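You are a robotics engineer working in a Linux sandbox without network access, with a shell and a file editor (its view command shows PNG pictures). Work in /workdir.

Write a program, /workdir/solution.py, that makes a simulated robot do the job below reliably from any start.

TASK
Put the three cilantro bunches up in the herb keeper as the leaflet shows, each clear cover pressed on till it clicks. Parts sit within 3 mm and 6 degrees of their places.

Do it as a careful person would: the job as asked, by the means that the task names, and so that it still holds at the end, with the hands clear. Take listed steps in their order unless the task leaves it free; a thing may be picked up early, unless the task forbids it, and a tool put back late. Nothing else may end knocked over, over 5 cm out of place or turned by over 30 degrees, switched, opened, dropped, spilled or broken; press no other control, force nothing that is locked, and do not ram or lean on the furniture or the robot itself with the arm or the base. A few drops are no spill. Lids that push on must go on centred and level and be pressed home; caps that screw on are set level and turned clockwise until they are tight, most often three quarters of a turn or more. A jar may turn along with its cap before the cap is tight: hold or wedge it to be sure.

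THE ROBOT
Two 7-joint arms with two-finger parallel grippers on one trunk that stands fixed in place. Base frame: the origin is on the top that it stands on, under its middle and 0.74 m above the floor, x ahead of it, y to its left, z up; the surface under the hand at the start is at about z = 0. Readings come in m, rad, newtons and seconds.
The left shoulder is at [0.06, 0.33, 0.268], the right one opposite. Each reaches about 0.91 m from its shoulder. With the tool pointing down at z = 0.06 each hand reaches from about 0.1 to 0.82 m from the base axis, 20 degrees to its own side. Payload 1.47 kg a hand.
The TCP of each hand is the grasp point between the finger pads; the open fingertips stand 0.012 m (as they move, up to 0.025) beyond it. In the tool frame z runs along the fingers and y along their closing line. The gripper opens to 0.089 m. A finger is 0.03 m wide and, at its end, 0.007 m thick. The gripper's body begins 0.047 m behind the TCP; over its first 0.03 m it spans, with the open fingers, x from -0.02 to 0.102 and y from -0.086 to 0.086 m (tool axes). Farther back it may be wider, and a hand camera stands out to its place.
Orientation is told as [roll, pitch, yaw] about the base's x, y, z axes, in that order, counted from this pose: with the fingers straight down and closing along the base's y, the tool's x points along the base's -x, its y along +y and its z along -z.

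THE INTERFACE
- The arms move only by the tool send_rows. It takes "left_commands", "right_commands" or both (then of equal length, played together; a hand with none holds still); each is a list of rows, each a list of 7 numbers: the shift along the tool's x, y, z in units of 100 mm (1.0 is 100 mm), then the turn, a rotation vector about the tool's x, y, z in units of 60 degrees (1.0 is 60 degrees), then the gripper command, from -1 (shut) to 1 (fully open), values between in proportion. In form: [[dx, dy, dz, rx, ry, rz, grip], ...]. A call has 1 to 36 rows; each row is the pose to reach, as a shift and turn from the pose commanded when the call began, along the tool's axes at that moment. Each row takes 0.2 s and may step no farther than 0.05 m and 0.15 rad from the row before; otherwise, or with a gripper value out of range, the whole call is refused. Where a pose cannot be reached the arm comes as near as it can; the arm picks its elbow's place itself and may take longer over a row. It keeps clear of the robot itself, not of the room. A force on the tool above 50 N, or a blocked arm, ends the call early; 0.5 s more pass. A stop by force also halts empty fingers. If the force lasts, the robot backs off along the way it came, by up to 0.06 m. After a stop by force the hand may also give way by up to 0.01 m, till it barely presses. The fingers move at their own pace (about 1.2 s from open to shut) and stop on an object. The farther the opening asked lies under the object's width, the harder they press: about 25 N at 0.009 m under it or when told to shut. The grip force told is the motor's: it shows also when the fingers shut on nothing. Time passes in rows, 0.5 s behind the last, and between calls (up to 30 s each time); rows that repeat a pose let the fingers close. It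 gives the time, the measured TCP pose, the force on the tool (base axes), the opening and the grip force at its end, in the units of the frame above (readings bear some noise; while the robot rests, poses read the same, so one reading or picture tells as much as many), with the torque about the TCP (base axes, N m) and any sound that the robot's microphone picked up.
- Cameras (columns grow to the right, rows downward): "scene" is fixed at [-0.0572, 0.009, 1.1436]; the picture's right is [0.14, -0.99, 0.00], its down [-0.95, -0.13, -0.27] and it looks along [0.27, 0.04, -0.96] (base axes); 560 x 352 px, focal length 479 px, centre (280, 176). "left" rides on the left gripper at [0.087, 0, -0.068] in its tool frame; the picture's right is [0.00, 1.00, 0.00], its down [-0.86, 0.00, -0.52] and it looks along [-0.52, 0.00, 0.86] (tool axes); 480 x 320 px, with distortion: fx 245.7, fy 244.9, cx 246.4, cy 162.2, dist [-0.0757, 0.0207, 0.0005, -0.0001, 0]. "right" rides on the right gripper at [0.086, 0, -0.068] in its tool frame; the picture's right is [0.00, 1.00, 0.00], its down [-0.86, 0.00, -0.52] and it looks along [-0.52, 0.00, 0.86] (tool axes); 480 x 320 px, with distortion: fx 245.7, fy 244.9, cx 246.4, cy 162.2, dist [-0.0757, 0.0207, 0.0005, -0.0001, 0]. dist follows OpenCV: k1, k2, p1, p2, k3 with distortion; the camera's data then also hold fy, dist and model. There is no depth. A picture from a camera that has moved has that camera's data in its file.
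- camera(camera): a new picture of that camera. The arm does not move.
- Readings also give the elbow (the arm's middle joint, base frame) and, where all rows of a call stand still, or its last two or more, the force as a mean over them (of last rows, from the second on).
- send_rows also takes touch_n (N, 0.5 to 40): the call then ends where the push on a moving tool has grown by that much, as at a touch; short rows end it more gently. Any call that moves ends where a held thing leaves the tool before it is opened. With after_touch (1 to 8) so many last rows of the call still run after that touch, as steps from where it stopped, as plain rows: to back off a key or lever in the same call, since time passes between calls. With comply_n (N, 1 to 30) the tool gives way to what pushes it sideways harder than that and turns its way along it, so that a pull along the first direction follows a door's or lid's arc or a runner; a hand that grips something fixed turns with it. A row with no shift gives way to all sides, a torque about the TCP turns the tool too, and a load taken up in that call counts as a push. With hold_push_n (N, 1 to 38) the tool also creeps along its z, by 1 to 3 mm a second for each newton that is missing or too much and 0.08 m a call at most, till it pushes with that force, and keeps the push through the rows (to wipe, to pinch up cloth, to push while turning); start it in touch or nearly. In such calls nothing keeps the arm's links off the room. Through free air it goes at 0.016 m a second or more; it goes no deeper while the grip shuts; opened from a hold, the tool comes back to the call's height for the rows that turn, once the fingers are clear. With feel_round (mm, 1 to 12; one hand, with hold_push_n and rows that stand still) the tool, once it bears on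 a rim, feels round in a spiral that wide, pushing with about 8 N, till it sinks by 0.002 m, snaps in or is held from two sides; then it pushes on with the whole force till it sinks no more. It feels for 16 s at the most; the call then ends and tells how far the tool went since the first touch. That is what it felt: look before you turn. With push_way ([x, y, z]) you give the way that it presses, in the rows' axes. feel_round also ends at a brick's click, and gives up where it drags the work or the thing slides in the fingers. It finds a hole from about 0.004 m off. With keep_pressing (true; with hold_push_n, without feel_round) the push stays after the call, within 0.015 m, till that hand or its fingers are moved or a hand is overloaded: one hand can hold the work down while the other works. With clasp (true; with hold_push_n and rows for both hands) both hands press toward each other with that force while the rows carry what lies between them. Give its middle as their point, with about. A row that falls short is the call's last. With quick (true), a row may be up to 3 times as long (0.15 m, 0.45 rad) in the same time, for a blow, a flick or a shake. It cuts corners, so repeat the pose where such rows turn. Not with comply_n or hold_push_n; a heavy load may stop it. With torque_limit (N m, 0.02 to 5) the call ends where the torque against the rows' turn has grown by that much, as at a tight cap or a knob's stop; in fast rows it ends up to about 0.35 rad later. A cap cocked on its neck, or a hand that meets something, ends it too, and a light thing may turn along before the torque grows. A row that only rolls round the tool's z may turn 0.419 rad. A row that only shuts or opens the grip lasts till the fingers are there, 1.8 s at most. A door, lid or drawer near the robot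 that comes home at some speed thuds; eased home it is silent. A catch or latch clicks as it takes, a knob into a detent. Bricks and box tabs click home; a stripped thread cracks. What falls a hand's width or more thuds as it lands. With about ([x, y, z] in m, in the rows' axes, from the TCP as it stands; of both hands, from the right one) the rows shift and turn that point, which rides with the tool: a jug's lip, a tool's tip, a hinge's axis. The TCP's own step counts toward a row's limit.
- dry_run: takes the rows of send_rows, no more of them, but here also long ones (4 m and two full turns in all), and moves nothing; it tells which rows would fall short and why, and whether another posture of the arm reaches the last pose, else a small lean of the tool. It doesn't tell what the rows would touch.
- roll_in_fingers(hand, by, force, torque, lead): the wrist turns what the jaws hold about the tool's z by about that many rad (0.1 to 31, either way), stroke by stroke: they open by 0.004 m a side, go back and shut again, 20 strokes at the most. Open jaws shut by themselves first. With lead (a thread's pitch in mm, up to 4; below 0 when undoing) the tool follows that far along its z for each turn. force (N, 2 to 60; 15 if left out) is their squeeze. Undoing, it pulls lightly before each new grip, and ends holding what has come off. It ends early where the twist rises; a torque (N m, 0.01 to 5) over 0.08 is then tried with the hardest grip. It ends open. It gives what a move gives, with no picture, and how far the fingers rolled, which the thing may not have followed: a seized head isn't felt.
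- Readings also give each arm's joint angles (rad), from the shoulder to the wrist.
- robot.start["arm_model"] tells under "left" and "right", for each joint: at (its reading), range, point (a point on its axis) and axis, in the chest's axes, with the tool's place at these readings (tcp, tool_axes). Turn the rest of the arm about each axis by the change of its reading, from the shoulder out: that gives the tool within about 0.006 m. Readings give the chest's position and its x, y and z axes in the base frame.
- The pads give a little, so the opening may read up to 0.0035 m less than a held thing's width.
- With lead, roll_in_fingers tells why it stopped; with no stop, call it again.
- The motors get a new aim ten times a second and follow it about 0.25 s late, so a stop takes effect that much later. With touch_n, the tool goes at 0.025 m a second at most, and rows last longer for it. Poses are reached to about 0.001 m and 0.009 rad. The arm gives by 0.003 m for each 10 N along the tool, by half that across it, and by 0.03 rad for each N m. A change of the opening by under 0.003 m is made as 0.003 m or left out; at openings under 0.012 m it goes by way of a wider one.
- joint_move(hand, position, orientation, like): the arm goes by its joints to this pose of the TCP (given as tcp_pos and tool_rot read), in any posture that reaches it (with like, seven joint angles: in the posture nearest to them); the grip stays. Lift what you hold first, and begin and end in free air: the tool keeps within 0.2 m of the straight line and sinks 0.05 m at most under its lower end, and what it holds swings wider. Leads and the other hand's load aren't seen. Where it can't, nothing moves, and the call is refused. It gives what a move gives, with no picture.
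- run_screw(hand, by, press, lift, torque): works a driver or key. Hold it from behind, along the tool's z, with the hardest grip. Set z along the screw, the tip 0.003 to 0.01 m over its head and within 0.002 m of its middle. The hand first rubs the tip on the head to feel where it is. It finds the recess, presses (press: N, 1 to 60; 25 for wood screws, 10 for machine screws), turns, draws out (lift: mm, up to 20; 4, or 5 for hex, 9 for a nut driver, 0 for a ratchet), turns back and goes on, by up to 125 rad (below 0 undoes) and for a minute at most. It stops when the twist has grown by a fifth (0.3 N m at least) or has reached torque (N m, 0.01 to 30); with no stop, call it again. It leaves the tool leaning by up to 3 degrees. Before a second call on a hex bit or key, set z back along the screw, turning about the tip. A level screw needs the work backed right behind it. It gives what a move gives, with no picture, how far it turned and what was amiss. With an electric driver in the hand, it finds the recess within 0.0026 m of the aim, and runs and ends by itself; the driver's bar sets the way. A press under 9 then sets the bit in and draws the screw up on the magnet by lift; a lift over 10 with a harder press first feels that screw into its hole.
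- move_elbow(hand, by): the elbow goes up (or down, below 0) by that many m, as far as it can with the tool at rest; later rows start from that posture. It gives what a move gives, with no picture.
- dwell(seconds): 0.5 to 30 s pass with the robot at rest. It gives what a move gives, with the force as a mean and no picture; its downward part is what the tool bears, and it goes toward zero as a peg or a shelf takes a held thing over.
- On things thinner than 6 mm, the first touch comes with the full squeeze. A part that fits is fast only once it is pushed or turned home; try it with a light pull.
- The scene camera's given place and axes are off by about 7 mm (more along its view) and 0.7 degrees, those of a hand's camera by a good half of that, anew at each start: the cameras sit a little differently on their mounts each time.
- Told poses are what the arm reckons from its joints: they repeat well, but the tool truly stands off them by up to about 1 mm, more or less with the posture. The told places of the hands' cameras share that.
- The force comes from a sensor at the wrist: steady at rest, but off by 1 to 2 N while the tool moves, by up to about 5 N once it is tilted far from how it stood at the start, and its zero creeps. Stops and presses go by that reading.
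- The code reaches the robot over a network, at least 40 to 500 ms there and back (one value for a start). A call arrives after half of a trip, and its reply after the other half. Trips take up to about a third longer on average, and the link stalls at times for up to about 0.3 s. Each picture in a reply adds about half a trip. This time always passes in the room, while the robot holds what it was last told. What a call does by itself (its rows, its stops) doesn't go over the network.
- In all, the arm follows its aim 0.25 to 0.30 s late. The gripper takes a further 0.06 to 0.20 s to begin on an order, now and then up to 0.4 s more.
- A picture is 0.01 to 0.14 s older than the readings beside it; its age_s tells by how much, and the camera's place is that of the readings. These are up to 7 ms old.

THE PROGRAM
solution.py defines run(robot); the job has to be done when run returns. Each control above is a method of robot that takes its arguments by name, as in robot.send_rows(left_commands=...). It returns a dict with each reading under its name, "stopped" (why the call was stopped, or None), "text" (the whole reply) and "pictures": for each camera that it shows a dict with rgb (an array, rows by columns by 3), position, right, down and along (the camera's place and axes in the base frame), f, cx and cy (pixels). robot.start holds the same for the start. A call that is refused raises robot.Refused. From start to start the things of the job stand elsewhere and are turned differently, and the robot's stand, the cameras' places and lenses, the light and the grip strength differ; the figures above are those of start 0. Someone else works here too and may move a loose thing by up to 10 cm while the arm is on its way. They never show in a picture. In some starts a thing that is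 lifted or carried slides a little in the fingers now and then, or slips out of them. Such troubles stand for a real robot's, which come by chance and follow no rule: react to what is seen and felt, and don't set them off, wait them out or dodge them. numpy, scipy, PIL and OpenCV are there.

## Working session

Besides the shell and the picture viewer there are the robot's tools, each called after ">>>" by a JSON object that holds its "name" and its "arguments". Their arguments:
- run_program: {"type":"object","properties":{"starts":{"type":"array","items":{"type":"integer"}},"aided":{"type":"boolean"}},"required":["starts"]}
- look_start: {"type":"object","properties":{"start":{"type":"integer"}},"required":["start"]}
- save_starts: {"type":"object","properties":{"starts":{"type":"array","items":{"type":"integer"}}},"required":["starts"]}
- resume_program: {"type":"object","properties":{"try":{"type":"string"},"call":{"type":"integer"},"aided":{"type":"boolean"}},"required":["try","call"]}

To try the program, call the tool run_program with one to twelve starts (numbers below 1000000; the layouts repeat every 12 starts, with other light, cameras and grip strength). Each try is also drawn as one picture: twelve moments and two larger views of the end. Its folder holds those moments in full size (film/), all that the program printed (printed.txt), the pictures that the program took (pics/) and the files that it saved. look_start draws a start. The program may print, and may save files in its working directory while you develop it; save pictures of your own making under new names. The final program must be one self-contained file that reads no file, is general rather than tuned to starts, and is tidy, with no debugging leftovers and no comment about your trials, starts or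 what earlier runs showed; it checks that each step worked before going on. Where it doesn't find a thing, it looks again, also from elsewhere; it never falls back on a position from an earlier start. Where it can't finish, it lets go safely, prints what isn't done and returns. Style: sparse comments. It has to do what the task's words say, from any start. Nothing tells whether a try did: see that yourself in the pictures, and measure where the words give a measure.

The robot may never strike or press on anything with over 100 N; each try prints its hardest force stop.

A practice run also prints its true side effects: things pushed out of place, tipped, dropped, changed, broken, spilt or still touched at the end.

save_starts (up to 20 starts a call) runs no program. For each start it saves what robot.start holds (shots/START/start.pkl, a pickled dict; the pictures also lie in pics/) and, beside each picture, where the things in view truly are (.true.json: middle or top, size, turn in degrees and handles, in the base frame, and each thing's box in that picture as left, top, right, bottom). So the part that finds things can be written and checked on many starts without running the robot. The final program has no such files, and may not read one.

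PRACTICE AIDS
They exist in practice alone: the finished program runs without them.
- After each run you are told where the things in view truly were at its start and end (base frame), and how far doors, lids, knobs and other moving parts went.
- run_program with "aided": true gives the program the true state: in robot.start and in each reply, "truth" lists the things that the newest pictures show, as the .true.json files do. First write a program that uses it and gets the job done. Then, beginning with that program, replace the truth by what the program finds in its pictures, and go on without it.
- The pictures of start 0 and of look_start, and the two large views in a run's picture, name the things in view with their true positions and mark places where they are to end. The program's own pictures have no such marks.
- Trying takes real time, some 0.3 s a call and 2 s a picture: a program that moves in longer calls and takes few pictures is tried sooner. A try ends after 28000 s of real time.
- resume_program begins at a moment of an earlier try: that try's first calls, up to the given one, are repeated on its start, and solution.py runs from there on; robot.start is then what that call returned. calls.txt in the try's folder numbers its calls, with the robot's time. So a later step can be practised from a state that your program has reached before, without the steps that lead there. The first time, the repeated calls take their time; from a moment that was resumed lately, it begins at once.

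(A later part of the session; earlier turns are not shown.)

```bash
cd /workdir && cat src/d_view.py src/e_keeper.py
```

```text
# ---------------------------------------------------------------- pictures

def ramp(value, low, high):
    return np.clip((value - low) / (high - low), 0, 1).astype(np.float32)


def sample(image, uv):
    """Values of an image at any array of pixel places; 0 outside."""
    flat = uv.reshape(-1, 2).astype(np.float32)
    padded = np.zeros((len(flat) // 512 + 1, 512, 2), np.float32)
    padded.reshape(-1, 2)[:len(flat)] = flat
    values = cv2.remap(image, padded, None, cv2.INTER_LINEAR)
    return values.reshape((-1,) + image.shape[2:])[:len(flat)].reshape(uv.shape[:-1] + image.shape[2:])


def camera_pose(picture):
    axes = np.stack([picture["right"], picture["down"], picture["along"]], -1)
    return np.array(picture["position"], float), Rotation.from_matrix(axes).as_matrix()


class Lens:
    """A camera's told place on the tool at p, R, with its errors (place, turn, focal length) and its white."""

    def __init__(self, picture, p=np.zeros(3), R=np.eye(3)):
        eye, axes = camera_pose(picture)
        self.at, self.axes = (eye - p) @ R, R.T @ axes
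        self.fix, self.white = np.zeros(7), np.ones(3)

    def tool_pose(self, eye, target, down):
        """The tool pose that has the camera at eye and the target a little above the picture's middle."""
        along = unit(target - eye)
        right = unit(np.cross(down, along))
        R = np.stack([right, np.cross(along, right), along], -1) @ turn(-0.12 * X) @ self.axes.T
        return eye - R @ self.at, R


class View:
    """A picture with its camera, and maps of the colours that tell the things apart."""

    def __init__(self, picture, lens):
        self.told_eye, self.told_axes = camera_pose(picture)
        self.R = self.told_axes @ lens.axes.T
        self.p = self.told_eye - self.R @ lens.at
        self.told_focal = np.array([picture["f"], picture.get("fy") or picture["f"]])
        self.centre = np.array([picture["cx"], picture["cy"]]) - 0.5
        self.dist = picture["dist"] if picture.get("dist") is not None else np.zeros(5)
        self.raw = picture["rgb"].astype(np.float32)
        self.open = np.zeros(self.raw.shape[:2], np.float32)
        self.open[2:-2, 2:-2] = 1
        self.set_lens(lens.fix)
        self.set_white(lens.white)

    def set_lens(self, fix):
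        self.eye = self.told_eye + self.told_axes @ fix[:3]
        self.axes = self.told_axes @ turn(fix[3:6])
        self.focal = self.told_focal * (1 + fix[6])

    def set_white(self, white):
        rgb = self.raw / np.float32(white)
        self.rgb = cv2.GaussianBlur(rgb * np.float32(90 / np.median(rgb[..., 1])), (0, 0), 0.6)
        r, g, b = cv2.split(np.log(cv2.GaussianBlur(rgb, (0, 0), 0.7) + 3))
        self.greenness, self.blueness = g - r, b - r
        self.green = ramp(g - r, -0.1, 0.2) * ramp(g - b, 0.05, 0.2)
        self.emerald = self.green * ramp(b - r, -0.45, -0.15)
        self.leafy = self.green * ramp(g - b, 0.45, 0.75)
        self.pale = ramp(b - r, -0.42, -0.18) * (1 - ramp(g - r, 0.08, 0.2))
        self.ruddy = ramp(r - g, 0.2, 0.5)
        disc = cv2.getStructuringElement(cv2.MORPH_ELLIPSE, (19, 19))
        leafy = cv2.dilate(self.green * ramp(g - b, 0.75, 0.95), np.ones((5, 5)))
        self.ring = ramp(cv2.morphologyEx(g - r, cv2.MORPH_TOPHAT, disc), 0.07, 0.4) * ramp(g - b, 0, 0.1) * (1 - leafy)
        self.band = ramp(r - g, 0.3, 0.7) * cv2.morphologyEx(self.green, cv2.MORPH_CLOSE, disc)

    def project(self, points):
        local = (points - self.eye.astype(points.dtype)) @ self.axes.astype(points.dtype)
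        depth = np.maximum(local[..., 2], 1e-3)
        x, y = np.clip(local[..., 0] / depth, -2, 2), np.clip(local[..., 1] / depth, -2, 2)
        k1, k2, p1, p2, k3 = self.dist
        r2 = x * x + y * y
        gain = 1 + r2 * (k1 + r2 * (k2 + r2 * k3))
        bent = np.stack([x * gain + 2 * p1 * x * y + p2 * (r2 + 2 * x * x),
                         y * gain + p1 * (r2 + 2 * y * y) + 2 * p2 * x * y], -1)
        return bent * self.focal + self.centre

    def sees(self, points):
        return sample(self.open, self.project(points)) > 0.99

    def paint(self, image, corners, value, grow=0):
        """Fills the part of an image that a convex body covers."""
        corners = corners[(corners - self.eye) @ self.axes[:, 2] > 0.005]
        if len(corners) > 2:
            hull = cv2.convexHull(np.round(self.project(corners)).astype(np.int32))
            cv2.fillConvexPoly(image, hull, value)
            if grow:
                cv2.polylines(image, [hull], True, value, 2 * grow)

    def hide_fingers(self, opening):
        for pieces in (((0, 0, .008), (.04, 0, .015)), ((.036, 0, .03), (.06, -.004, .05))):
            corners = np.array([(x, opening / 2 + y, finger_tip(opening) - back)
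                                for back, *ys in pieces for y in ys for x in (-.015, .015)])
            for mirror in (np.eye(3), MIRROR):
                self.paint(self.open, self.p + corners @ mirror @ self.R.T, 0, 1)
        return self

    def hide_balls(self, balls, distance):
        """Hides what those balls cover that are nearer than the distance."""
        for centre, radius in zip(balls[:, :3], balls[:, 3]):
            ray = centre - self.eye
            if 1.2 * radius < norm(ray) < distance and unit(ray) @ self.axes[:, 2] > 0.35:
                self.paint(self.open, centre + circle(radius, 0, 10)[0] @ frame_about(unit(ray)).T, 0)

    def normals(self, points, tangents):
        uv = self.project(points)
        run = self.project(points + 1e-4 * tangents) - uv
        return uv, unit(np.stack([run[..., 1], -run[..., 0]], -1))

    def find_edges(self, image, uv, normal, reach, signed):
        """Offset along the normal, and strength, of the best edge near each place."""
        offsets = np.arange(-reach - 1.5, reach + 1.6, 0.5)
        across = uv[:, None] + offsets[:, None] * normal[:, None]
        aside = np.stack([-normal[:, 1], normal[:, 0]], -1)[:, None]
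        strip = sum(sample(image, across + k * aside) for k in (-1, 0, 1)) / 3
        slope = (strip[:, :-3] - strip[:, 3:]) / 1.5
        slope = np.maximum(slope, 0) if signed else norm(slope) if slope.ndim == 3 else np.abs(slope)
        offsets = offsets[:-3] + 0.75
        peak = (slope[:, 1:-1] >= slope[:, :-2]) & (slope[:, 1:-1] >= slope[:, 2:])
        best = (slope[:, 1:-1] * peak * np.exp(-0.5 * (offsets[1:-1] / reach) ** 2)).argmax(1) + 1
        rows = np.arange(len(uv))
        before, top, after = (slope[rows, best + k] for k in (-1, 0, 1))
        nudge = np.clip((after - before) / np.maximum(2 * (2 * top - before - after), 1e-6), -1, 1)
        usable = peak[rows, best - 1] & (sample(self.open, across[:, [0, len(offsets) // 2, -1]]).min(1) > 0.99)
        return offsets[best] + 0.5 * nudge, top * usable


def fit_edges(model, x, spread, stages, prior=None):
    """Moves the parameters x till the model's edges lie on those of the pictures.

    model.edges(x, channel) lists (view, local points, local tangents); model.place(x, view, local) puts them in the
    base frame. A stage is (channel, reach in pixels). Returns x and the share of the edges that were met."""
    x, prior, met = np.array(x, float), np.array(x if prior is None else prior, float), 0.0
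    for channel, reach in stages:
        found, count = [], 0
        for view, points, tangents in model.edges(x, channel):
            world = model.place(x, view, points)
            uv, normal = view.normals(world, (model.place(x, view, points + 1e-3 * tangents) - world) * 1e3)
            shown = sample(view.open, uv) > 0.99
            count += shown.sum()
            if shown.any():
                offset, strength = view.find_edges(getattr(view, channel), uv[shown], normal[shown], reach,
                                                   signed=channel != "rgb")
                weight = np.minimum(strength / EDGE_STRENGTH[channel], 1) ** 2
                found.append((view, points[shown], normal[shown], uv[shown] + offset[:, None] * normal[shown], weight))
        if count < 12:
            return x, 0.0
        weight = np.concatenate([f[4] for f in found])

        def misses(x):
            return np.concatenate([((v.project(model.place(x, v, p)) - at) * n).sum(-1) for v, p, n, at, _ in found])

        miss = misses(x)
        J = np.stack([(misses(x + 0.01 * step) - miss) * 100 for step in np.diag(spread)], -1)
        move, scale = np.zeros(len(x)), max(0.3 * reach, 0.45)
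        for _ in range(5):
            w = weight / (1 + ((miss + J @ move) / scale) ** 2) / (2 * scale) ** 2
            move = np.linalg.solve(J.T * w @ J + np.eye(len(x)), -J.T @ (w * miss) - (x - prior) / spread)
        x = x + move * spread
        met = float((weight * np.exp(-0.5 * ((miss + J @ move) / 0.7) ** 2)).sum() / count)
    return x, met


EDGE_STRENGTH = {"rgb": 5.0, "green": 0.15, "emerald": 0.15, "pale": 0.12, "ring": 0.1, "greenness": 0.045}


def circle(radius, height, count):
    around = heading(np.linspace(0, 2 * np.pi, count, endpoint=False))
    return around * radius + height * Z, np.cross(Z, around)


def line(a, b, count):
    return np.linspace(a, b, count + 2)[1:-1], np.tile(unit(np.subtract(b, a)), (count, 1))


def joined(curves):
    return tuple(map(np.concatenate, zip(*curves)))


def grid(*ticks):
    return np.stack(np.meshgrid(*ticks, indexing="ij"), -1).reshape(-1, len(ticks))


def plan_view(view, image, xs, ys, height):
    """An image as seen from straight above on a level plane, and where the view shows that plane."""
    uv = view.project(grid(xs, ys, [height]).astype(np.float32).reshape(len(xs), len(ys), 3))
    return sample(image, uv), sample(view.open, uv)


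def probe(views, low, high, step, patterns):
    """How well each pattern fits the pictures at each place of a level grid.

    A pattern lists (colour map, points, weight). Returns the places and the scores, a row for each pattern."""
    pad = int(max(np.abs(points[:, :2]).max() for pattern in patterns for _, points, _ in pattern) / step) + 1
    xs, ys = (np.arange(low[k] - pad * step, high[k] + (pad + 0.5) * step, step) for k in (0, 1))
    layers, scores = {}, np.zeros((len(patterns), len(xs) - 2 * pad, len(ys) - 2 * pad), np.float32)
    for score, pattern in zip(scores, patterns):
        for channel, points, weight in pattern:
            for i, j, k in np.round(points / step).astype(int):
                if (channel, k) not in layers:
                    plans = np.array([plan_view(v, getattr(v, channel), xs, ys, k * step) for v in views])
                    layers[channel, k] = plans.prod(1).sum(0) / (plans[:, 1].sum(0) + 0.4)
                score += layers[channel, k][pad + i:, pad + j:][:score.shape[0], :score.shape[1]] * weight / len(points)
    return grid(xs[pad:-pad], ys[pad:-pad], [0.0]), scores.reshape(len(patterns), -1)


# ---------------------------------------------------------------- the keeper base

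BASE_HALF = np.array([0.045, 0.13, 0.016])
BASE_TOP = 0.032
SOCKET_STEP = 0.085
SOCKET_RADIUS = 0.025


class Keeper:
    """The base, given by x, y and yaw."""

    def __init__(self, pose):
        self.pose = np.array(pose, float)

    @property
    def centre(self):
        return np.r_[self.pose[:2], 0.0]

    def socket(self, slot):
        return self.centre + rot_z(self.pose[2]) @ Y * SOCKET_STEP * (1 - slot)

    def box(self):
        return Box(self.centre + BASE_HALF[2] * Z, rot_z(self.pose[2]), BASE_HALF)

    def refit(self, views, empty_slots, reaches=(3, 2, 1.5), spread=0.0015):
        """The base as these views show it, and how well they do."""
        x, met = fit_edges(KeeperFit(views, slots=empty_slots), np.r_[self.pose, 0],
                           np.array([1, 1, 4, 1]) * spread, [("rgb", reach) for reach in reaches])
        log("base from here", (x - np.r_[self.pose, 0]) * 1000, met)
        return Keeper(x[:3]), met

    def white(self, views):
        spots = np.array([(i, j, BASE_TOP) for i in (-0.035, 0.035) for j in np.linspace(-0.11, 0.11, 12)])
        spots = spots @ rot_z(self.pose[2]).T + self.centre
        colour = np.median(np.vstack([sample(v.raw, v.project(spots[v.sees(spots)])) for v in views]), 0)
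        return colour / colour[1]


class KeeperFit:
    """Edges of the base and of the open fingers. Parameters: the base's pose and z, then the camera's errors."""

    def __init__(self, views, finger_views=(), slots=range(3)):
        self.views, self.finger_views = list(views), list(finger_views)
        corners = np.array([(1, 1), (-1, 1), (-1, -1), (1, -1), (1, 1)]) * (BASE_HALF[:2] - 0.0003)
        corners = np.c_[corners, np.full(5, BASE_TOP)]
        rim, around = circle(SOCKET_RADIUS, BASE_TOP, 36)
        self.base = joined([line(a, b, int(norm(b - a) / 0.006)) for a, b in zip(corners, corners[1:])]
                           + [(rim + (1 - slot) * SOCKET_STEP * Y, around) for slot in slots])
        half = joined([line((-.0149, .0449, .008), (-.0149, .0449, -.021), 12),
                       line((-.013, .0449, .0105), (.013, .0449, .0105), 10),
                       line((.0147, .0455, .0105), (.0147, .0515, .0105), 4),
                       line((.0147, .0526, .009), (.0147, .0526, -.002), 5)])
        self.fingers = joined([half, (half[0] @ MIRROR, half[1] @ MIRROR)])

    def edges(self, x, channel):
        return [(view, *self.base) for view in self.views] + [(view, *self.fingers) for view in self.finger_views]

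    def place(self, x, view, local):
        if len(x) > 4:
            view.set_lens(x[4:])
        if view in self.finger_views:
            return view.p + local @ view.R.T
        return local @ rot_z(x[2]).T + [x[0], x[1], x[3]]


def calibrate(keeper, lens, pictures):
    """Fits the base's pose and a hand camera's errors to pictures of the empty base."""
    views = [View(picture, lens).hide_fingers(FULL_OPENING) for picture in pictures]
    model = KeeperFit(views, [View(picture, lens) for picture in pictures])
    spread = np.array([.02, .02, .05, 1e-5, .004, .004, .008, .008, .008, .008, .012])
    x, met = fit_edges(model, np.r_[keeper.pose, np.zeros(8)], spread,
                       [("rgb", reach) for reach in (8, 7, 6, 5, 4, 3, 2, 1.5, 1.5)])
    log("calibrate", x, met)
    if met < 0.55:
        raise Trouble("the keeper base was not seen clearly")
    keeper.pose = x[:3]
    for view in views:
        view.set_lens(x[4:])
    lens.fix, lens.white = x[4:], keeper.white(views)


def find_keeper(view, near, reach, yaws):
    """The place of the base in one view, and how well it matched."""
    step, half = 0.004, 39
    xs, ys = (near[k] + np.arange(-reach[k] - half * step, reach[k] + (half + 1) * step, step) for k in (0, 1))
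    plan = plan_view(view, np.ascontiguousarray(view.rgb[..., 2]), xs, ys, BASE_TOP)[0]
    ticks = np.arange(-half, half + 1) * step
    cells = grid(ticks, ticks, [0.0]).reshape(len(ticks), len(ticks), 3)
    best = (None, 0.0)
    for yaw in yaws:
        local = np.abs(cells @ rot_z(yaw))
        outside = (local[..., :2] - BASE_HALF[:2]).max(-1)
        hole = np.hypot(local[..., 0], np.minimum(local[..., 1], np.abs(local[..., 1] - SOCKET_STEP))) < SOCKET_RADIUS
        model = cv2.GaussianBlur(np.float32((outside < 0) - 0.5 * hole), (0, 0), 0.8)
        match = cv2.matchTemplate(plan, model, cv2.TM_CCOEFF_NORMED, mask=np.float32(outside < 0.018))
        match = np.where(np.abs(match) <= 1, match, 0)
        i, j = np.unravel_index(match.argmax(), match.shape)
        if match[i, j] > best[1]:
            best = (np.array([xs[i + half], ys[j + half], yaw]), float(match[i, j]))
    return best


# ---------------------------------------------------------------- the room

EASEL = np.array([0.098, 0.21, 0.265])  # half depth, half width, height
CUP_BOARD, HERB_BOARD = np.array([[0.105, 0.135, 0.01], [0.15, 0.13, 0.01]])
COUNTER_TOP = 0.16


class Sheet:
    """A flat quadrangle of known shape that stands on the table, found by a colour; its pose is x, y, yaw."""

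    def __init__(self, views, corners, channel, y_range=(-0.55, 0.55)):
        self.views = views
        self.border = joined([line(a, b, 24) for a, b in zip(corners, np.roll(corners, -1, 0))])
        rim = self.border[0][::3][self.border[0][::3, 2] < 0.15]
        outward = 0.016 * unit(rim - corners.mean(0))
        inside, outside = rim - outward, np.maximum(rim + outward, [-1, -1, 0])
        yaws = np.radians(np.arange(-36, 37, 4))
        places, scores = probe(views, (0.15, y_range[0]), (0.8, y_range[1]), 0.01,
                               [[(channel, inside @ R.T, 1), (channel, outside @ R.T, -1)] for R in rot_z(yaws)])
        k, i = np.unravel_index(scores.argmax(), scores.shape)
        self.pose, self.met = fit_edges(self, np.r_[places[i, :2], yaws[k]], np.array([.02, .02, .1]),
                                        [("rgb", reach) for reach in (10, 8, 6, 4, 3)])

    def edges(self, x, channel):
        return [(view, *self.border) for view in self.views]

    def place(self, x, view, local):
        return local @ rot_z(x[2]).T + [x[0], x[1], 0]


class Easel(Sheet):
    """The leaflet's stand: a ridge roof whose printed side faces the robot."""

    def __init__(self, views, margin):
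        super().__init__(views, np.array([(-1, -1, 0), (-1, 1, 0), (0, 1, 1), (0, -1, 1)]) * EASEL, "pale")
        self.margin = margin

    def distance(self, points):
        local = np.abs((points - [*self.pose[:2], 0]) @ rot_z(self.pose[2]))
        slope = (local[..., 0] * EASEL[2] + (local[..., 2] - EASEL[2]) * EASEL[0]) / norm(EASEL[::2])
        return corner_distance(np.maximum(slope, local[..., 2] - EASEL[2]), local[..., 1] - EASEL[1]) - self.margin


def find_board(views, half, y_range):
    board = Sheet(views, np.array([(-1, -1, 1), (-1, 1, 1), (1, 1, 1), (1, -1, 1)]) * half, "ruddy", y_range)
    log("board", board.pose, board.met)
    return Box([*board.pose[:2], 0], rot_z(board.pose[2]), half + [0.002, 0.002, 0])


def table_edge(views, outward):
    """The y at which the table's wood ends on one side."""
    xs, ys = np.arange(0.05, 0.7, 0.02), outward * np.arange(0.38, 0.75, 0.003)
    rise = 0
    for view in views:
        pale, shown = plan_view(view, view.pale, xs, ys, 0)
        rise += ((pale[:, 4:] - pale[:, :-4]) * shown[:, 4:] * shown[:, :-4]).sum(0)
    return ys[rise.argmax() + 2]
```

```bash
cd /workdir && cat src/f_shapes.py src/h_scene.py
```

```text
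# ---------------------------------------------------------------- the parts

class Shape:
    """A solid of revolution. Its section runs from the bottom up the outside and down the inside, in mm."""

    GRAIN = 0.00025

    def __init__(self, section, middle):
        self.section = (np.array(section, float) - [0, middle]) / 1000
        self.radius, self.low, self.high = self.section[:, 0].max(), self.section[:, 1].min(), self.section[:, 1].max()
        self.ahead = np.roll(self.section, -1, 0)
        self.face = unit((self.ahead - self.section) @ [[0, -1], [1, 0]])
        self.corner = unit(self.face + np.roll(self.face, 1, 0))
        cells = np.round((self.section - [0, self.low]) / self.GRAIN).astype(np.int32) + [0, 4]
        self.solid = cv2.fillPoly(np.zeros(cells.max(0)[::-1] + 4, np.float32), [cells], 1)

    def contains(self, points):
        cells = np.stack([np.hypot(points[..., 0], points[..., 1]), points[..., 2] - self.low], -1) / self.GRAIN
        return sample(self.solid, cells + [0, 4]) > 0.5

    def edges(self, eye, outline_only, step=0.004):
        """Points and tangents of the edges seen from an eye; on the outline they run so that the solid is inside."""
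        curves, bearing, distance = [], np.arctan2(eye[1], eye[0]), np.hypot(eye[0], eye[1])
        for (r, h), (r2, h2), face, corner in zip(self.section, self.ahead, self.face, self.corner):
            if r > 0:
                points, tangents = circle(r, h, int(2 * np.pi * r / step) + 4)
                curves.append((points, tangents, np.cross(tangents, Z) * corner[0] + corner[1] * Z))
            graze = (r - face[1] * (eye[2] - h) / face[0]) / distance if face[0] > 0.3 else 2
            for side in (1, -1) if abs(graze) < 1 else ():
                out = heading(bearing + side * np.arccos(graze))
                points, tangents = line(out * r + h * Z, out * r2 + h2 * Z, int(abs(h2 - h) / step * 1.5))
                curves.append((points, tangents, out * face[0] + face[1] * Z + 0 * points))
        points, tangents, outward = joined(curves)
        ray = unit(eye - points)
        reach = np.arange(0.0005, min(self.high - self.low + 2 * self.radius, 0.08), 0.001)[:, None, None] * ray
        keep = ~self.contains(points + 0.0006 * outward + reach).any(0)
        if outline_only:
            keep &= ~self.contains(points + 0.0006 * outward - reach).any(0)
        flip = np.sign((np.cross(ray, tangents) * outward).sum(-1, keepdims=True))
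        return points[keep], (tangents * flip)[keep]


class Kind:
    """A kind of part. Sizes are given in mm from its lower end and kept in m from its centre.

    Its shape shows in the map named by colour, and finely in the one named by edge. Rods (from, to, radius) enclose
    it. Holds are (height, width) of the places to grip, the best first; the fingers are asked to close by pinch more
    than the width. Seat is the z of its lower end when put up."""

    def __init__(self, name, colour, edge, centre, section, rods, holds, seat, pinch=9, lean=0.0, inset=0.0025,
                 least_met=0.52):
        self.name, self.colour, self.edge, self.inset, self.least_met = name, colour, edge, inset, least_met
        self.shape, self.pinch, self.lean = Shape(section, centre), pinch / 1000, lean
        self.rods = (np.array(rods, float) - [centre, centre, 0]) / 1000
        self.holds = (np.array(holds, float) - [centre, 0]) / 1000
        self.low, self.high = self.rods[:, 0].min(), self.rods[:, 1].max()
        self.seat = (seat + centre) / 1000


CUP = Kind("cup", "pale", "rgb", 29,
           section=[(0, 0), (23, 0), (24, 1), (24, 41), (28, 43), (28, 48), (24, 48), (24, 58), (21.6, 58), (20.6, 4),
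                    (0, 4)],
           rods=[(0, 58, 24), (42, 48, 28)], holds=[(45.5, 56), (20, 48), (10, 48)], seat=14)
HOLDER = Kind("stem holder", "emerald", "rgb", 18,
              section=[(7.2, 0), (19.7, 0), (20.3, 26), (23.4, 26), (23.4, 36), (16.3, 36), (7.2, 26)],
              rods=[(0, 26, 20.3), (26, 36, 23.4)], holds=[(31, 47)], seat=46)
BUNCH = Kind("bunch", "green", "greenness", 62, section=[(0, 0), (5.8, 0), (5.8, 58.5), (0, 58.5)],
             rods=[(0, 67, 6), (67, 81, 9), (81, 144, 21)], holds=[(52, 11.7), (45, 11.7)], seat=18,
             pinch=2.9, lean=1.2)  # the stems bruise in a firmer grip
COVER = Kind("cover", "ring", "greenness", 3.5, section=[(27, 0), (28, 0), (28, 7), (27, 7)],
             rods=[(0, 106, 28), (106, 112, 24)], holds=[(72, 55), (88, 55), (56, 55), (40, 55)], seat=62,
             inset=0.001, least_met=0.42)
KINDS = (CUP, HOLDER, BUNCH, COVER)
GLASS = Shape([(0, 7), (27.5, 7), (27.5, 103), (20, 112), (0, 112)], 3.5)
LEAVES = Shape([(0, 83), (12, 83), (18, 92), (18, 135), (12, 142), (0, 142)], 62)


class Part:
    """A part with its pose, how well that fitted the pictures, and those pictures."""

    def __init__(self, kind, centre, axis, met=1.0, views=()):
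        self.kind, self.centre, self.axis, self.met, self.views = kind, centre, unit(axis), met, list(views)

    def at(self, height):
        return self.centre + height * self.axis

    def matches(self, other, distance, angle):
        return norm(self.centre - other.centre) < distance and angle_between(self.axis, other.axis) < angle

    def rods(self):
        return [Rod(self.at(a), self.at(b), radius) for a, b, radius in self.kind.rods]

    def skin(self):
        """Points on the enclosing rods."""
        local = [circle(r, h, 8 if r > 0.01 else 3)[0] for a, b, r in self.kind.rods
                 for h in np.linspace(a, b, int((b - a) / 0.03) + 2)]
        return self.centre + np.vstack(local) @ frame_about(self.axis).T


class PartFit:
    """Edges of a part. Parameters: shifts along, and turns about the first two of, the given axes."""

    def __init__(self, shape, views, centre, axes):
        self.shape, self.views, self.centre, self.axes = shape, views, centre, axes

    def pose(self, x):
        return self.centre + self.axes @ x[:3], self.axes @ turn([x[3], x[4], 0])

    def edges(self, x, channel):
        centre, R = self.pose(x)
        return [(view, *self.shape.edges((view.eye - centre) @ R, channel != "rgb")) for view in self.views]

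    def place(self, x, view, local):
        centre, R = self.pose(x)
        return local @ R.T + centre


def fit_part(guess, views, reaches=(5, 4, 3), axes=None, spread=(.01, .01, .01, .3, .3)):
    kind = guess.kind
    model = PartFit(kind.shape, views, guess.centre, frame_about(guess.axis) if axes is None else axes)
    stages = [(kind.colour, reach) for reach in reaches] + [(kind.edge, reach) for reach in (2, 1.5, 1.5)]
    x, met = fit_edges(model, np.zeros(5), np.array(spread), stages)
    centre, R = model.pose(x)
    return Part(kind, centre, R[:, 2], met, views)


def directions(tilts, step):
    return np.vstack([heading(np.linspace(0, 2 * np.pi, max(1, round(360 * np.sin(t) / step)), endpoint=False))
                      * np.sin(t) + np.cos(t) * Z for t in np.radians(tilts)])


def contrast(shape, centre, axis, views, maps, shifts, inset, outset, cap=1.0):
    """By how much a map is higher just inside a shape's outline than outside, for each shift of the shape."""
    R, total, count = frame_about(axis), 0, 0
    for view, colour in zip(views, maps):
        points, tangents = shape.edges((view.eye - centre) @ R, True, 0.007)
        uv, normal = view.normals(points @ R.T + centre, tangents @ R.T)
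        normal *= view.focal[0] / norm(view.eye - centre)
        uv = uv + (view.project(centre + shifts) - view.project(centre))[:, None]
        shown = sample(view.open, uv)
        step = sample(colour, uv - inset * normal) - sample(colour, uv + outset * normal)
        total += (np.clip(step / cap, -1, 1) * shown).sum(1)
        count += 0.8 * shown.sum(1) + 0.2 * len(points)
    return total / np.maximum(count, 1)


def outline_guesses(kind, views, spot, axes, shifts):
    """For each axis the place near a spot that suits the kind's colour best; the best guess first."""
    maps = [cv2.GaussianBlur(getattr(view, kind.colour), (0, 0), 1) for view in views]
    guesses = []
    for axis in axes:
        score = contrast(kind.shape, spot, axis, views, maps, shifts, kind.inset, 0.0035)
        guesses.append(Part(kind, spot + shifts[score.argmax()], axis, score.max()))
    return sorted(guesses, key=lambda part: -part.met)


def rest_patterns(kind):
    """Ways in which a part may rest, as (height of its centre, axes to try, pattern for probe)."""
    if kind is COVER:
        poses = [(z, a) for z in (0.028, 0.036) for a in directions([90], 15)[:12]] + [(0.004, Z), (0.012, Z)]
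        return [(z, [a], [("ring", circle(0.028, 0, 24)[0] @ frame_about(a).T + z * Z, 1)]) for z, a in poses]
    if kind is BUNCH:
        stems = np.linspace(-0.05, -0.01, 8)[:, None]
        return [(z, [a], [("green", stems * a + z * Z, 0.5), ("band", np.array([z * Z]), 0.5)]
                 + [("green", stems * a + side * np.cross(a, Z) + z * Z, -0.25) for side in (0.016, -0.016)])
                for z in (0.016, 0.028) for a in directions([90], 10)]
    core, around = circle(0.012, 0, 8)[0], circle(0.05, 0, 16)[0]
    return [(z, directions([0, 22, 88, 180], 20), [(kind.colour, core + z * Z, 1), (kind.colour, around + z * Z, -0.7)])
            for z in (0.024, 0.036)]


def glass_side(cover, views):
    """The cover with its axis toward where the glass tints the wood, and how clear that was."""
    maps = [cv2.blur(view.blueness, (3, 3)) for view in views]
    tint = [contrast(GLASS, cover.centre, way * cover.axis, views, maps, np.zeros((1, 3)), 0.007, 0.004, 0.1)[0]
            for way in (1, -1)]
    way = np.sign(cover.axis[2]) if abs(cover.axis[2]) > 0.7 else np.sign(tint[0] - tint[1])
    return Part(COVER, cover.centre, way * cover.axis, cover.met, views), max(tint)


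def best_views(views, point, count=5):
    return sorted((view for view in views if view.sees(point)), key=lambda view: norm(view.eye - point))[:count]


def colour_match(part, views):
    """How well the pictures' colours bear a fitted part out."""
    kind = part.kind
    maps = [getattr(view, kind.colour) for view in views]
    match = contrast(kind.shape, part.centre, part.axis, views, maps, np.zeros((1, 3)), kind.inset, 0.0035)[0]
    if kind is BUNCH:
        match = min(match, np.mean([sample(view.band, view.project(part.centre)) for view in views]))
    return match


def confirm(part, views, **options):
    """The part fitted afresh to these views, or None if they don't show it about there."""
    part = fit_part(part, views, **options)
    match = colour_match(part, views)
    log("confirm", part.kind.name, part.centre, part.axis, len(views), "met", part.met, match)
    return part if part.met > 0.85 * part.kind.least_met and (match > 0.15 or part.met > 0.58) else None


def held_part(guess, views):
    """The part in the hand that took the first view. It may have slid or turned between the flat pads."""
    p, R = views[0].p, views[0].R
    ticks = np.arange(-5, 6) * 0.003
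    shifts = grid(ticks, [0.0], ticks) @ R.T
    slid = max((outline_guesses(guess.kind, views, p + S @ (guess.centre - p), [S @ guess.axis], shifts)[0]
                for S in turn(np.outer(np.radians(np.arange(-40, 41, 5)), R[:, 1]))), key=lambda part: part.met)
    loose = 1.0 if len(views) > 1 else 0.2
    fits = [fit_part(part, views, axes=frame_about(part.axis, R[:, 1]), spread=(.0007, .005, .005, .15 * loose, .012))
            for part in (guess, slid)]
    part = fits[int(fits[1].met > fits[0].met + 0.06)]
    log("held fits", fits[0].met, fits[1].met, (fits[1].centre - fits[0].centre) * 1000, colour_match(part, views))
    return part if part.met > 0.7 * part.kind.least_met else None


def leaning_bunch(upright, views):
    """A bunch that stands in its holder, where it may lean a little; its met tells how clearly the leaves show."""
    maps = [cv2.blur(view.leafy, (3, 3)) for view in views]
    axes, pivot = directions([0, 3.5, 7], 2.5), upright.at(-0.027)
    scores = np.array([contrast(LEAVES, pivot + 0.027 * axis, axis, views, maps, np.zeros((1, 3)), 0.004, 0.004)[0]
                       for axis in axes])
    axis = unit(np.exp((scores - scores.max()) / 0.015) @ axes)
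    log("lean", axis, scores.max(), scores.min())
    return Part(BUNCH, pivot + 0.027 * axis, axis, scores.max())


def identify(kind, views, spot, axes):
    """The part that lies at a spot, if there is one."""
    ticks = np.arange(-3, 4) * 0.003
    guesses = outline_guesses(kind, views, spot, axes, grid(ticks, ticks, ticks[1:-1]))
    if guesses[0].met < 0.1:
        return None
    unlike = []
    for guess in guesses:
        if len(unlike) < 4 and all(guess.axis @ other.axis < 0.85 for other in unlike):
            unlike.append(guess)
    part = max((fit_part(guess, views) for guess in unlike), key=lambda part: part.met + 0.04 * part.axis[2])
    match, tint = colour_match(part, views), 1.0
    if kind is COVER:
        part, tint = glass_side(part, views)
    log("identify", kind.name, part.centre, part.axis, len(views), guesses[0].met, "met", part.met, match, tint)
    fair = part.met > kind.least_met or (part.met > 0.75 * kind.least_met and part.met + match > 1)
    return part if fair and match > 0.2 and tint > 0.12 else None


def find_parts(kind, views, low, high, solids, wanted):
    """Loose parts of a kind between two corners of the table, outside the given solids."""
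    rests = rest_patterns(kind)
    places, scores = probe(views, low, high, 0.004, [pattern for _, _, pattern in rests])
    spots, score = places + np.array([z for z, _, _ in rests])[scores.argmax(0), None] * Z, scores.max(0)
    score[clearance(solids, spots[:, None], 0.0) < 0.004] = 0
    parts = []
    for _ in range(wanted + 10):
        i = score.argmax()
        if len(parts) == wanted or score[i] < 0.12:
            break
        seen = best_views(views, spots[i])
        part = identify(kind, seen, spots[i], rests[scores[:, i].argmax()][1]) if len(seen) > 1 else None
        if (part and 0 < part.centre[2] < 0.08 and clearance(solids, part.skin(), 0.0) > -0.012
                and not any(part.matches(other, 0.012, 0.5) for other in parts)):
            parts.append(part)
            solids = solids + part.rods()
            score[clearance(part.rods(), spots[:, None], 0.0) < (0.002 if kind is COVER else 0.015)] = 0
        score[norm(spots - spots[i]) < 0.022] = 0
    return parts


# ---------------------------------------------------------------- what is where

class Scene:
    """All that is known of the table. Each slot lists the kinds of the parts that are put up in it."""

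    def __init__(self, keeper, views, scene_eye):
        self.keeper, self.scene_eye = keeper, scene_eye
        self.loose, self.boards, self.rails = [], [], []
        self.slots, self.clicked = [[], [], []], set()
        self.measure_room(views, 0.02)

    def measure_room(self, views, margin):
        self.easel = Easel(views, margin)
        self.edges = table_edge(views, 1), table_edge(views, -1)
        log("room", self.easel.pose, self.easel.met, np.array(self.edges))

    def measure_boards(self, views):
        y = self.keeper.pose[1]
        herbs = find_board(views, HERB_BOARD, (y - 0.42, y - 0.15))
        self.boards = [find_board(views, CUP_BOARD, (y + 0.15, y + 0.42)), herbs]
        self.rails = [Box(herbs.centre - 0.107 * herbs.R[:, 0], herbs.R, (0.007, 0.112, 0.022))]

    def fixtures(self):
        left, right = self.edges
        level = np.eye(3)
        return [Box((0, right - 0.5, 0), level, (2, 0.5, 2)),
                Box((0, left + 0.502, COUNTER_TOP - 0.018), level, (2, 0.5, 0.02)),
                Box((0, left + 0.58, 0), level, (2, 0.5, COUNTER_TOP + 0.11)),
                Rod((0, 0, 0), (0, 0, 0.25), 0.08), Rod((0, 0, 0.1), (-0.12, 0, 1), 0.05),
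                Balls(self.scene_eye[None], 0.09), self.easel, self.keeper.box()] + self.rails

    def goal(self, kind, slot, keeper=None):
        return Part(kind, (keeper or self.keeper).socket(slot) + kind.seat * Z, Z)

    def put_up(self):
        return [self.goal(kind, slot) for slot, kinds in enumerate(self.slots) for kind in kinds]

    def part_solids(self, without=None):
        return [rod for part in self.loose + self.put_up() if part is not without for rod in part.rods()]

    def solids(self, without=None):
        return [Box((0, 0, -0.5), np.eye(3), (2, 2, 0.5))] + self.boards + self.fixtures() + self.part_solids(without)

    def loose_parts(self, kind):
        return [part for part in self.loose if part.kind is kind]

    def open_slots(self, kind):
        return [slot for slot in range(3) if len(self.slots[slot]) == KINDS.index(kind)]

    def top(self, slot):
        return max([BASE_TOP] + [kind.seat + kind.high for kind in self.slots[slot]])

    def missing(self, kind):
        return 3 - sum(part.kind is kind for part in self.loose + self.put_up())

    def update(self, views):
        """Checks the loose parts that these views show, and looks in them for the missing ones."""
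        for part in list(self.loose):
            seen = [view for view in best_views(views, part.centre) if norm(view.eye - part.centre) < 0.42]
            if len(seen) > 1:
                self.loose.remove(part)
                again = confirm(part, seen)
                self.loose += [again] if again and again.met > part.kind.least_met else []
        for kind in KINDS:
            if self.missing(kind) > 0:
                self.loose += find_parts(kind, views, (0.0, self.edges[1]), (0.8, self.edges[0] + 0.01),
                                         [self.easel, self.keeper.box()] + self.part_solids(), self.missing(kind))
        report(self)

    def is_seated(self, kind, slot, views):
        goal = self.goal(kind, slot)
        if kind is BUNCH:
            return leaning_bunch(goal, views).met > 0.22
        seen = fit_part(goal, views, (3,), spread=(.003, .003, .003, .06, .06))
        report_part("put", seen)
        log("seated", kind.name, seen.met, colour_match(seen, views), seen.centre - goal.centre, seen.axis)
        return seen.matches(goal, 0.005, 0.12) and (seen.met > 0.38 if kind is CUP else colour_match(seen, views) > 0.25)

    def review_slots(self, views):
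        """Brings the uncovered slots into line with what these views of the keeper show."""
        for slot, kinds in enumerate(self.slots):
            after = KINDS[len(kinds):3][:1]
            if after and self.missing(after[0]) > 0 and self.is_seated(after[0], slot, views):
                kinds.append(after[0])
            elif kinds and kinds[-1] is not COVER and not self.is_seated(kinds[-1], slot, views):
                kinds.pop()
        log("slots", [len(kinds) for kinds in self.slots])

    def resting_places(self, part, near):
        """Poses for laying or standing a part where the table or a board is most open."""
        solids = self.fixtures() + self.part_solids(part)
        spots = grid(np.arange(0.2, 0.6, 0.02), np.arange(self.edges[1] + 0.14, self.edges[0] - 0.14, 0.02), [0.0])
        room = np.minimum(clearance(solids, spots[:, None] + 0.02 * Z, 0.0), 0.12)
        for board in self.boards:
            outside = Box(board.centre, board.R, board.half + Z).distance(spots)
            spots[outside < 0, 2] = board.half[2]
            room = np.minimum(room, np.abs(outside) + 0.03)
        score = room - 0.12 * norm(spots - near)
        kind = part.kind
        for _ in range(3):
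            spot = spots[score.argmax()]
            score[norm(spots - spot) < 0.08] = -1
            places = [Part(kind, spot + kind.rods[:, 2].max() * Z - (kind.low + kind.high) / 2 * way, way, 0.0)
                      for way in directions([90], 90)]
            places = ([] if kind is BUNCH else [Part(kind, spot - kind.low * Z, Z, 0.0)]) + places
            yield from (place for place in places if clearance(solids, place.skin(), 0.0) > 0.015)
```

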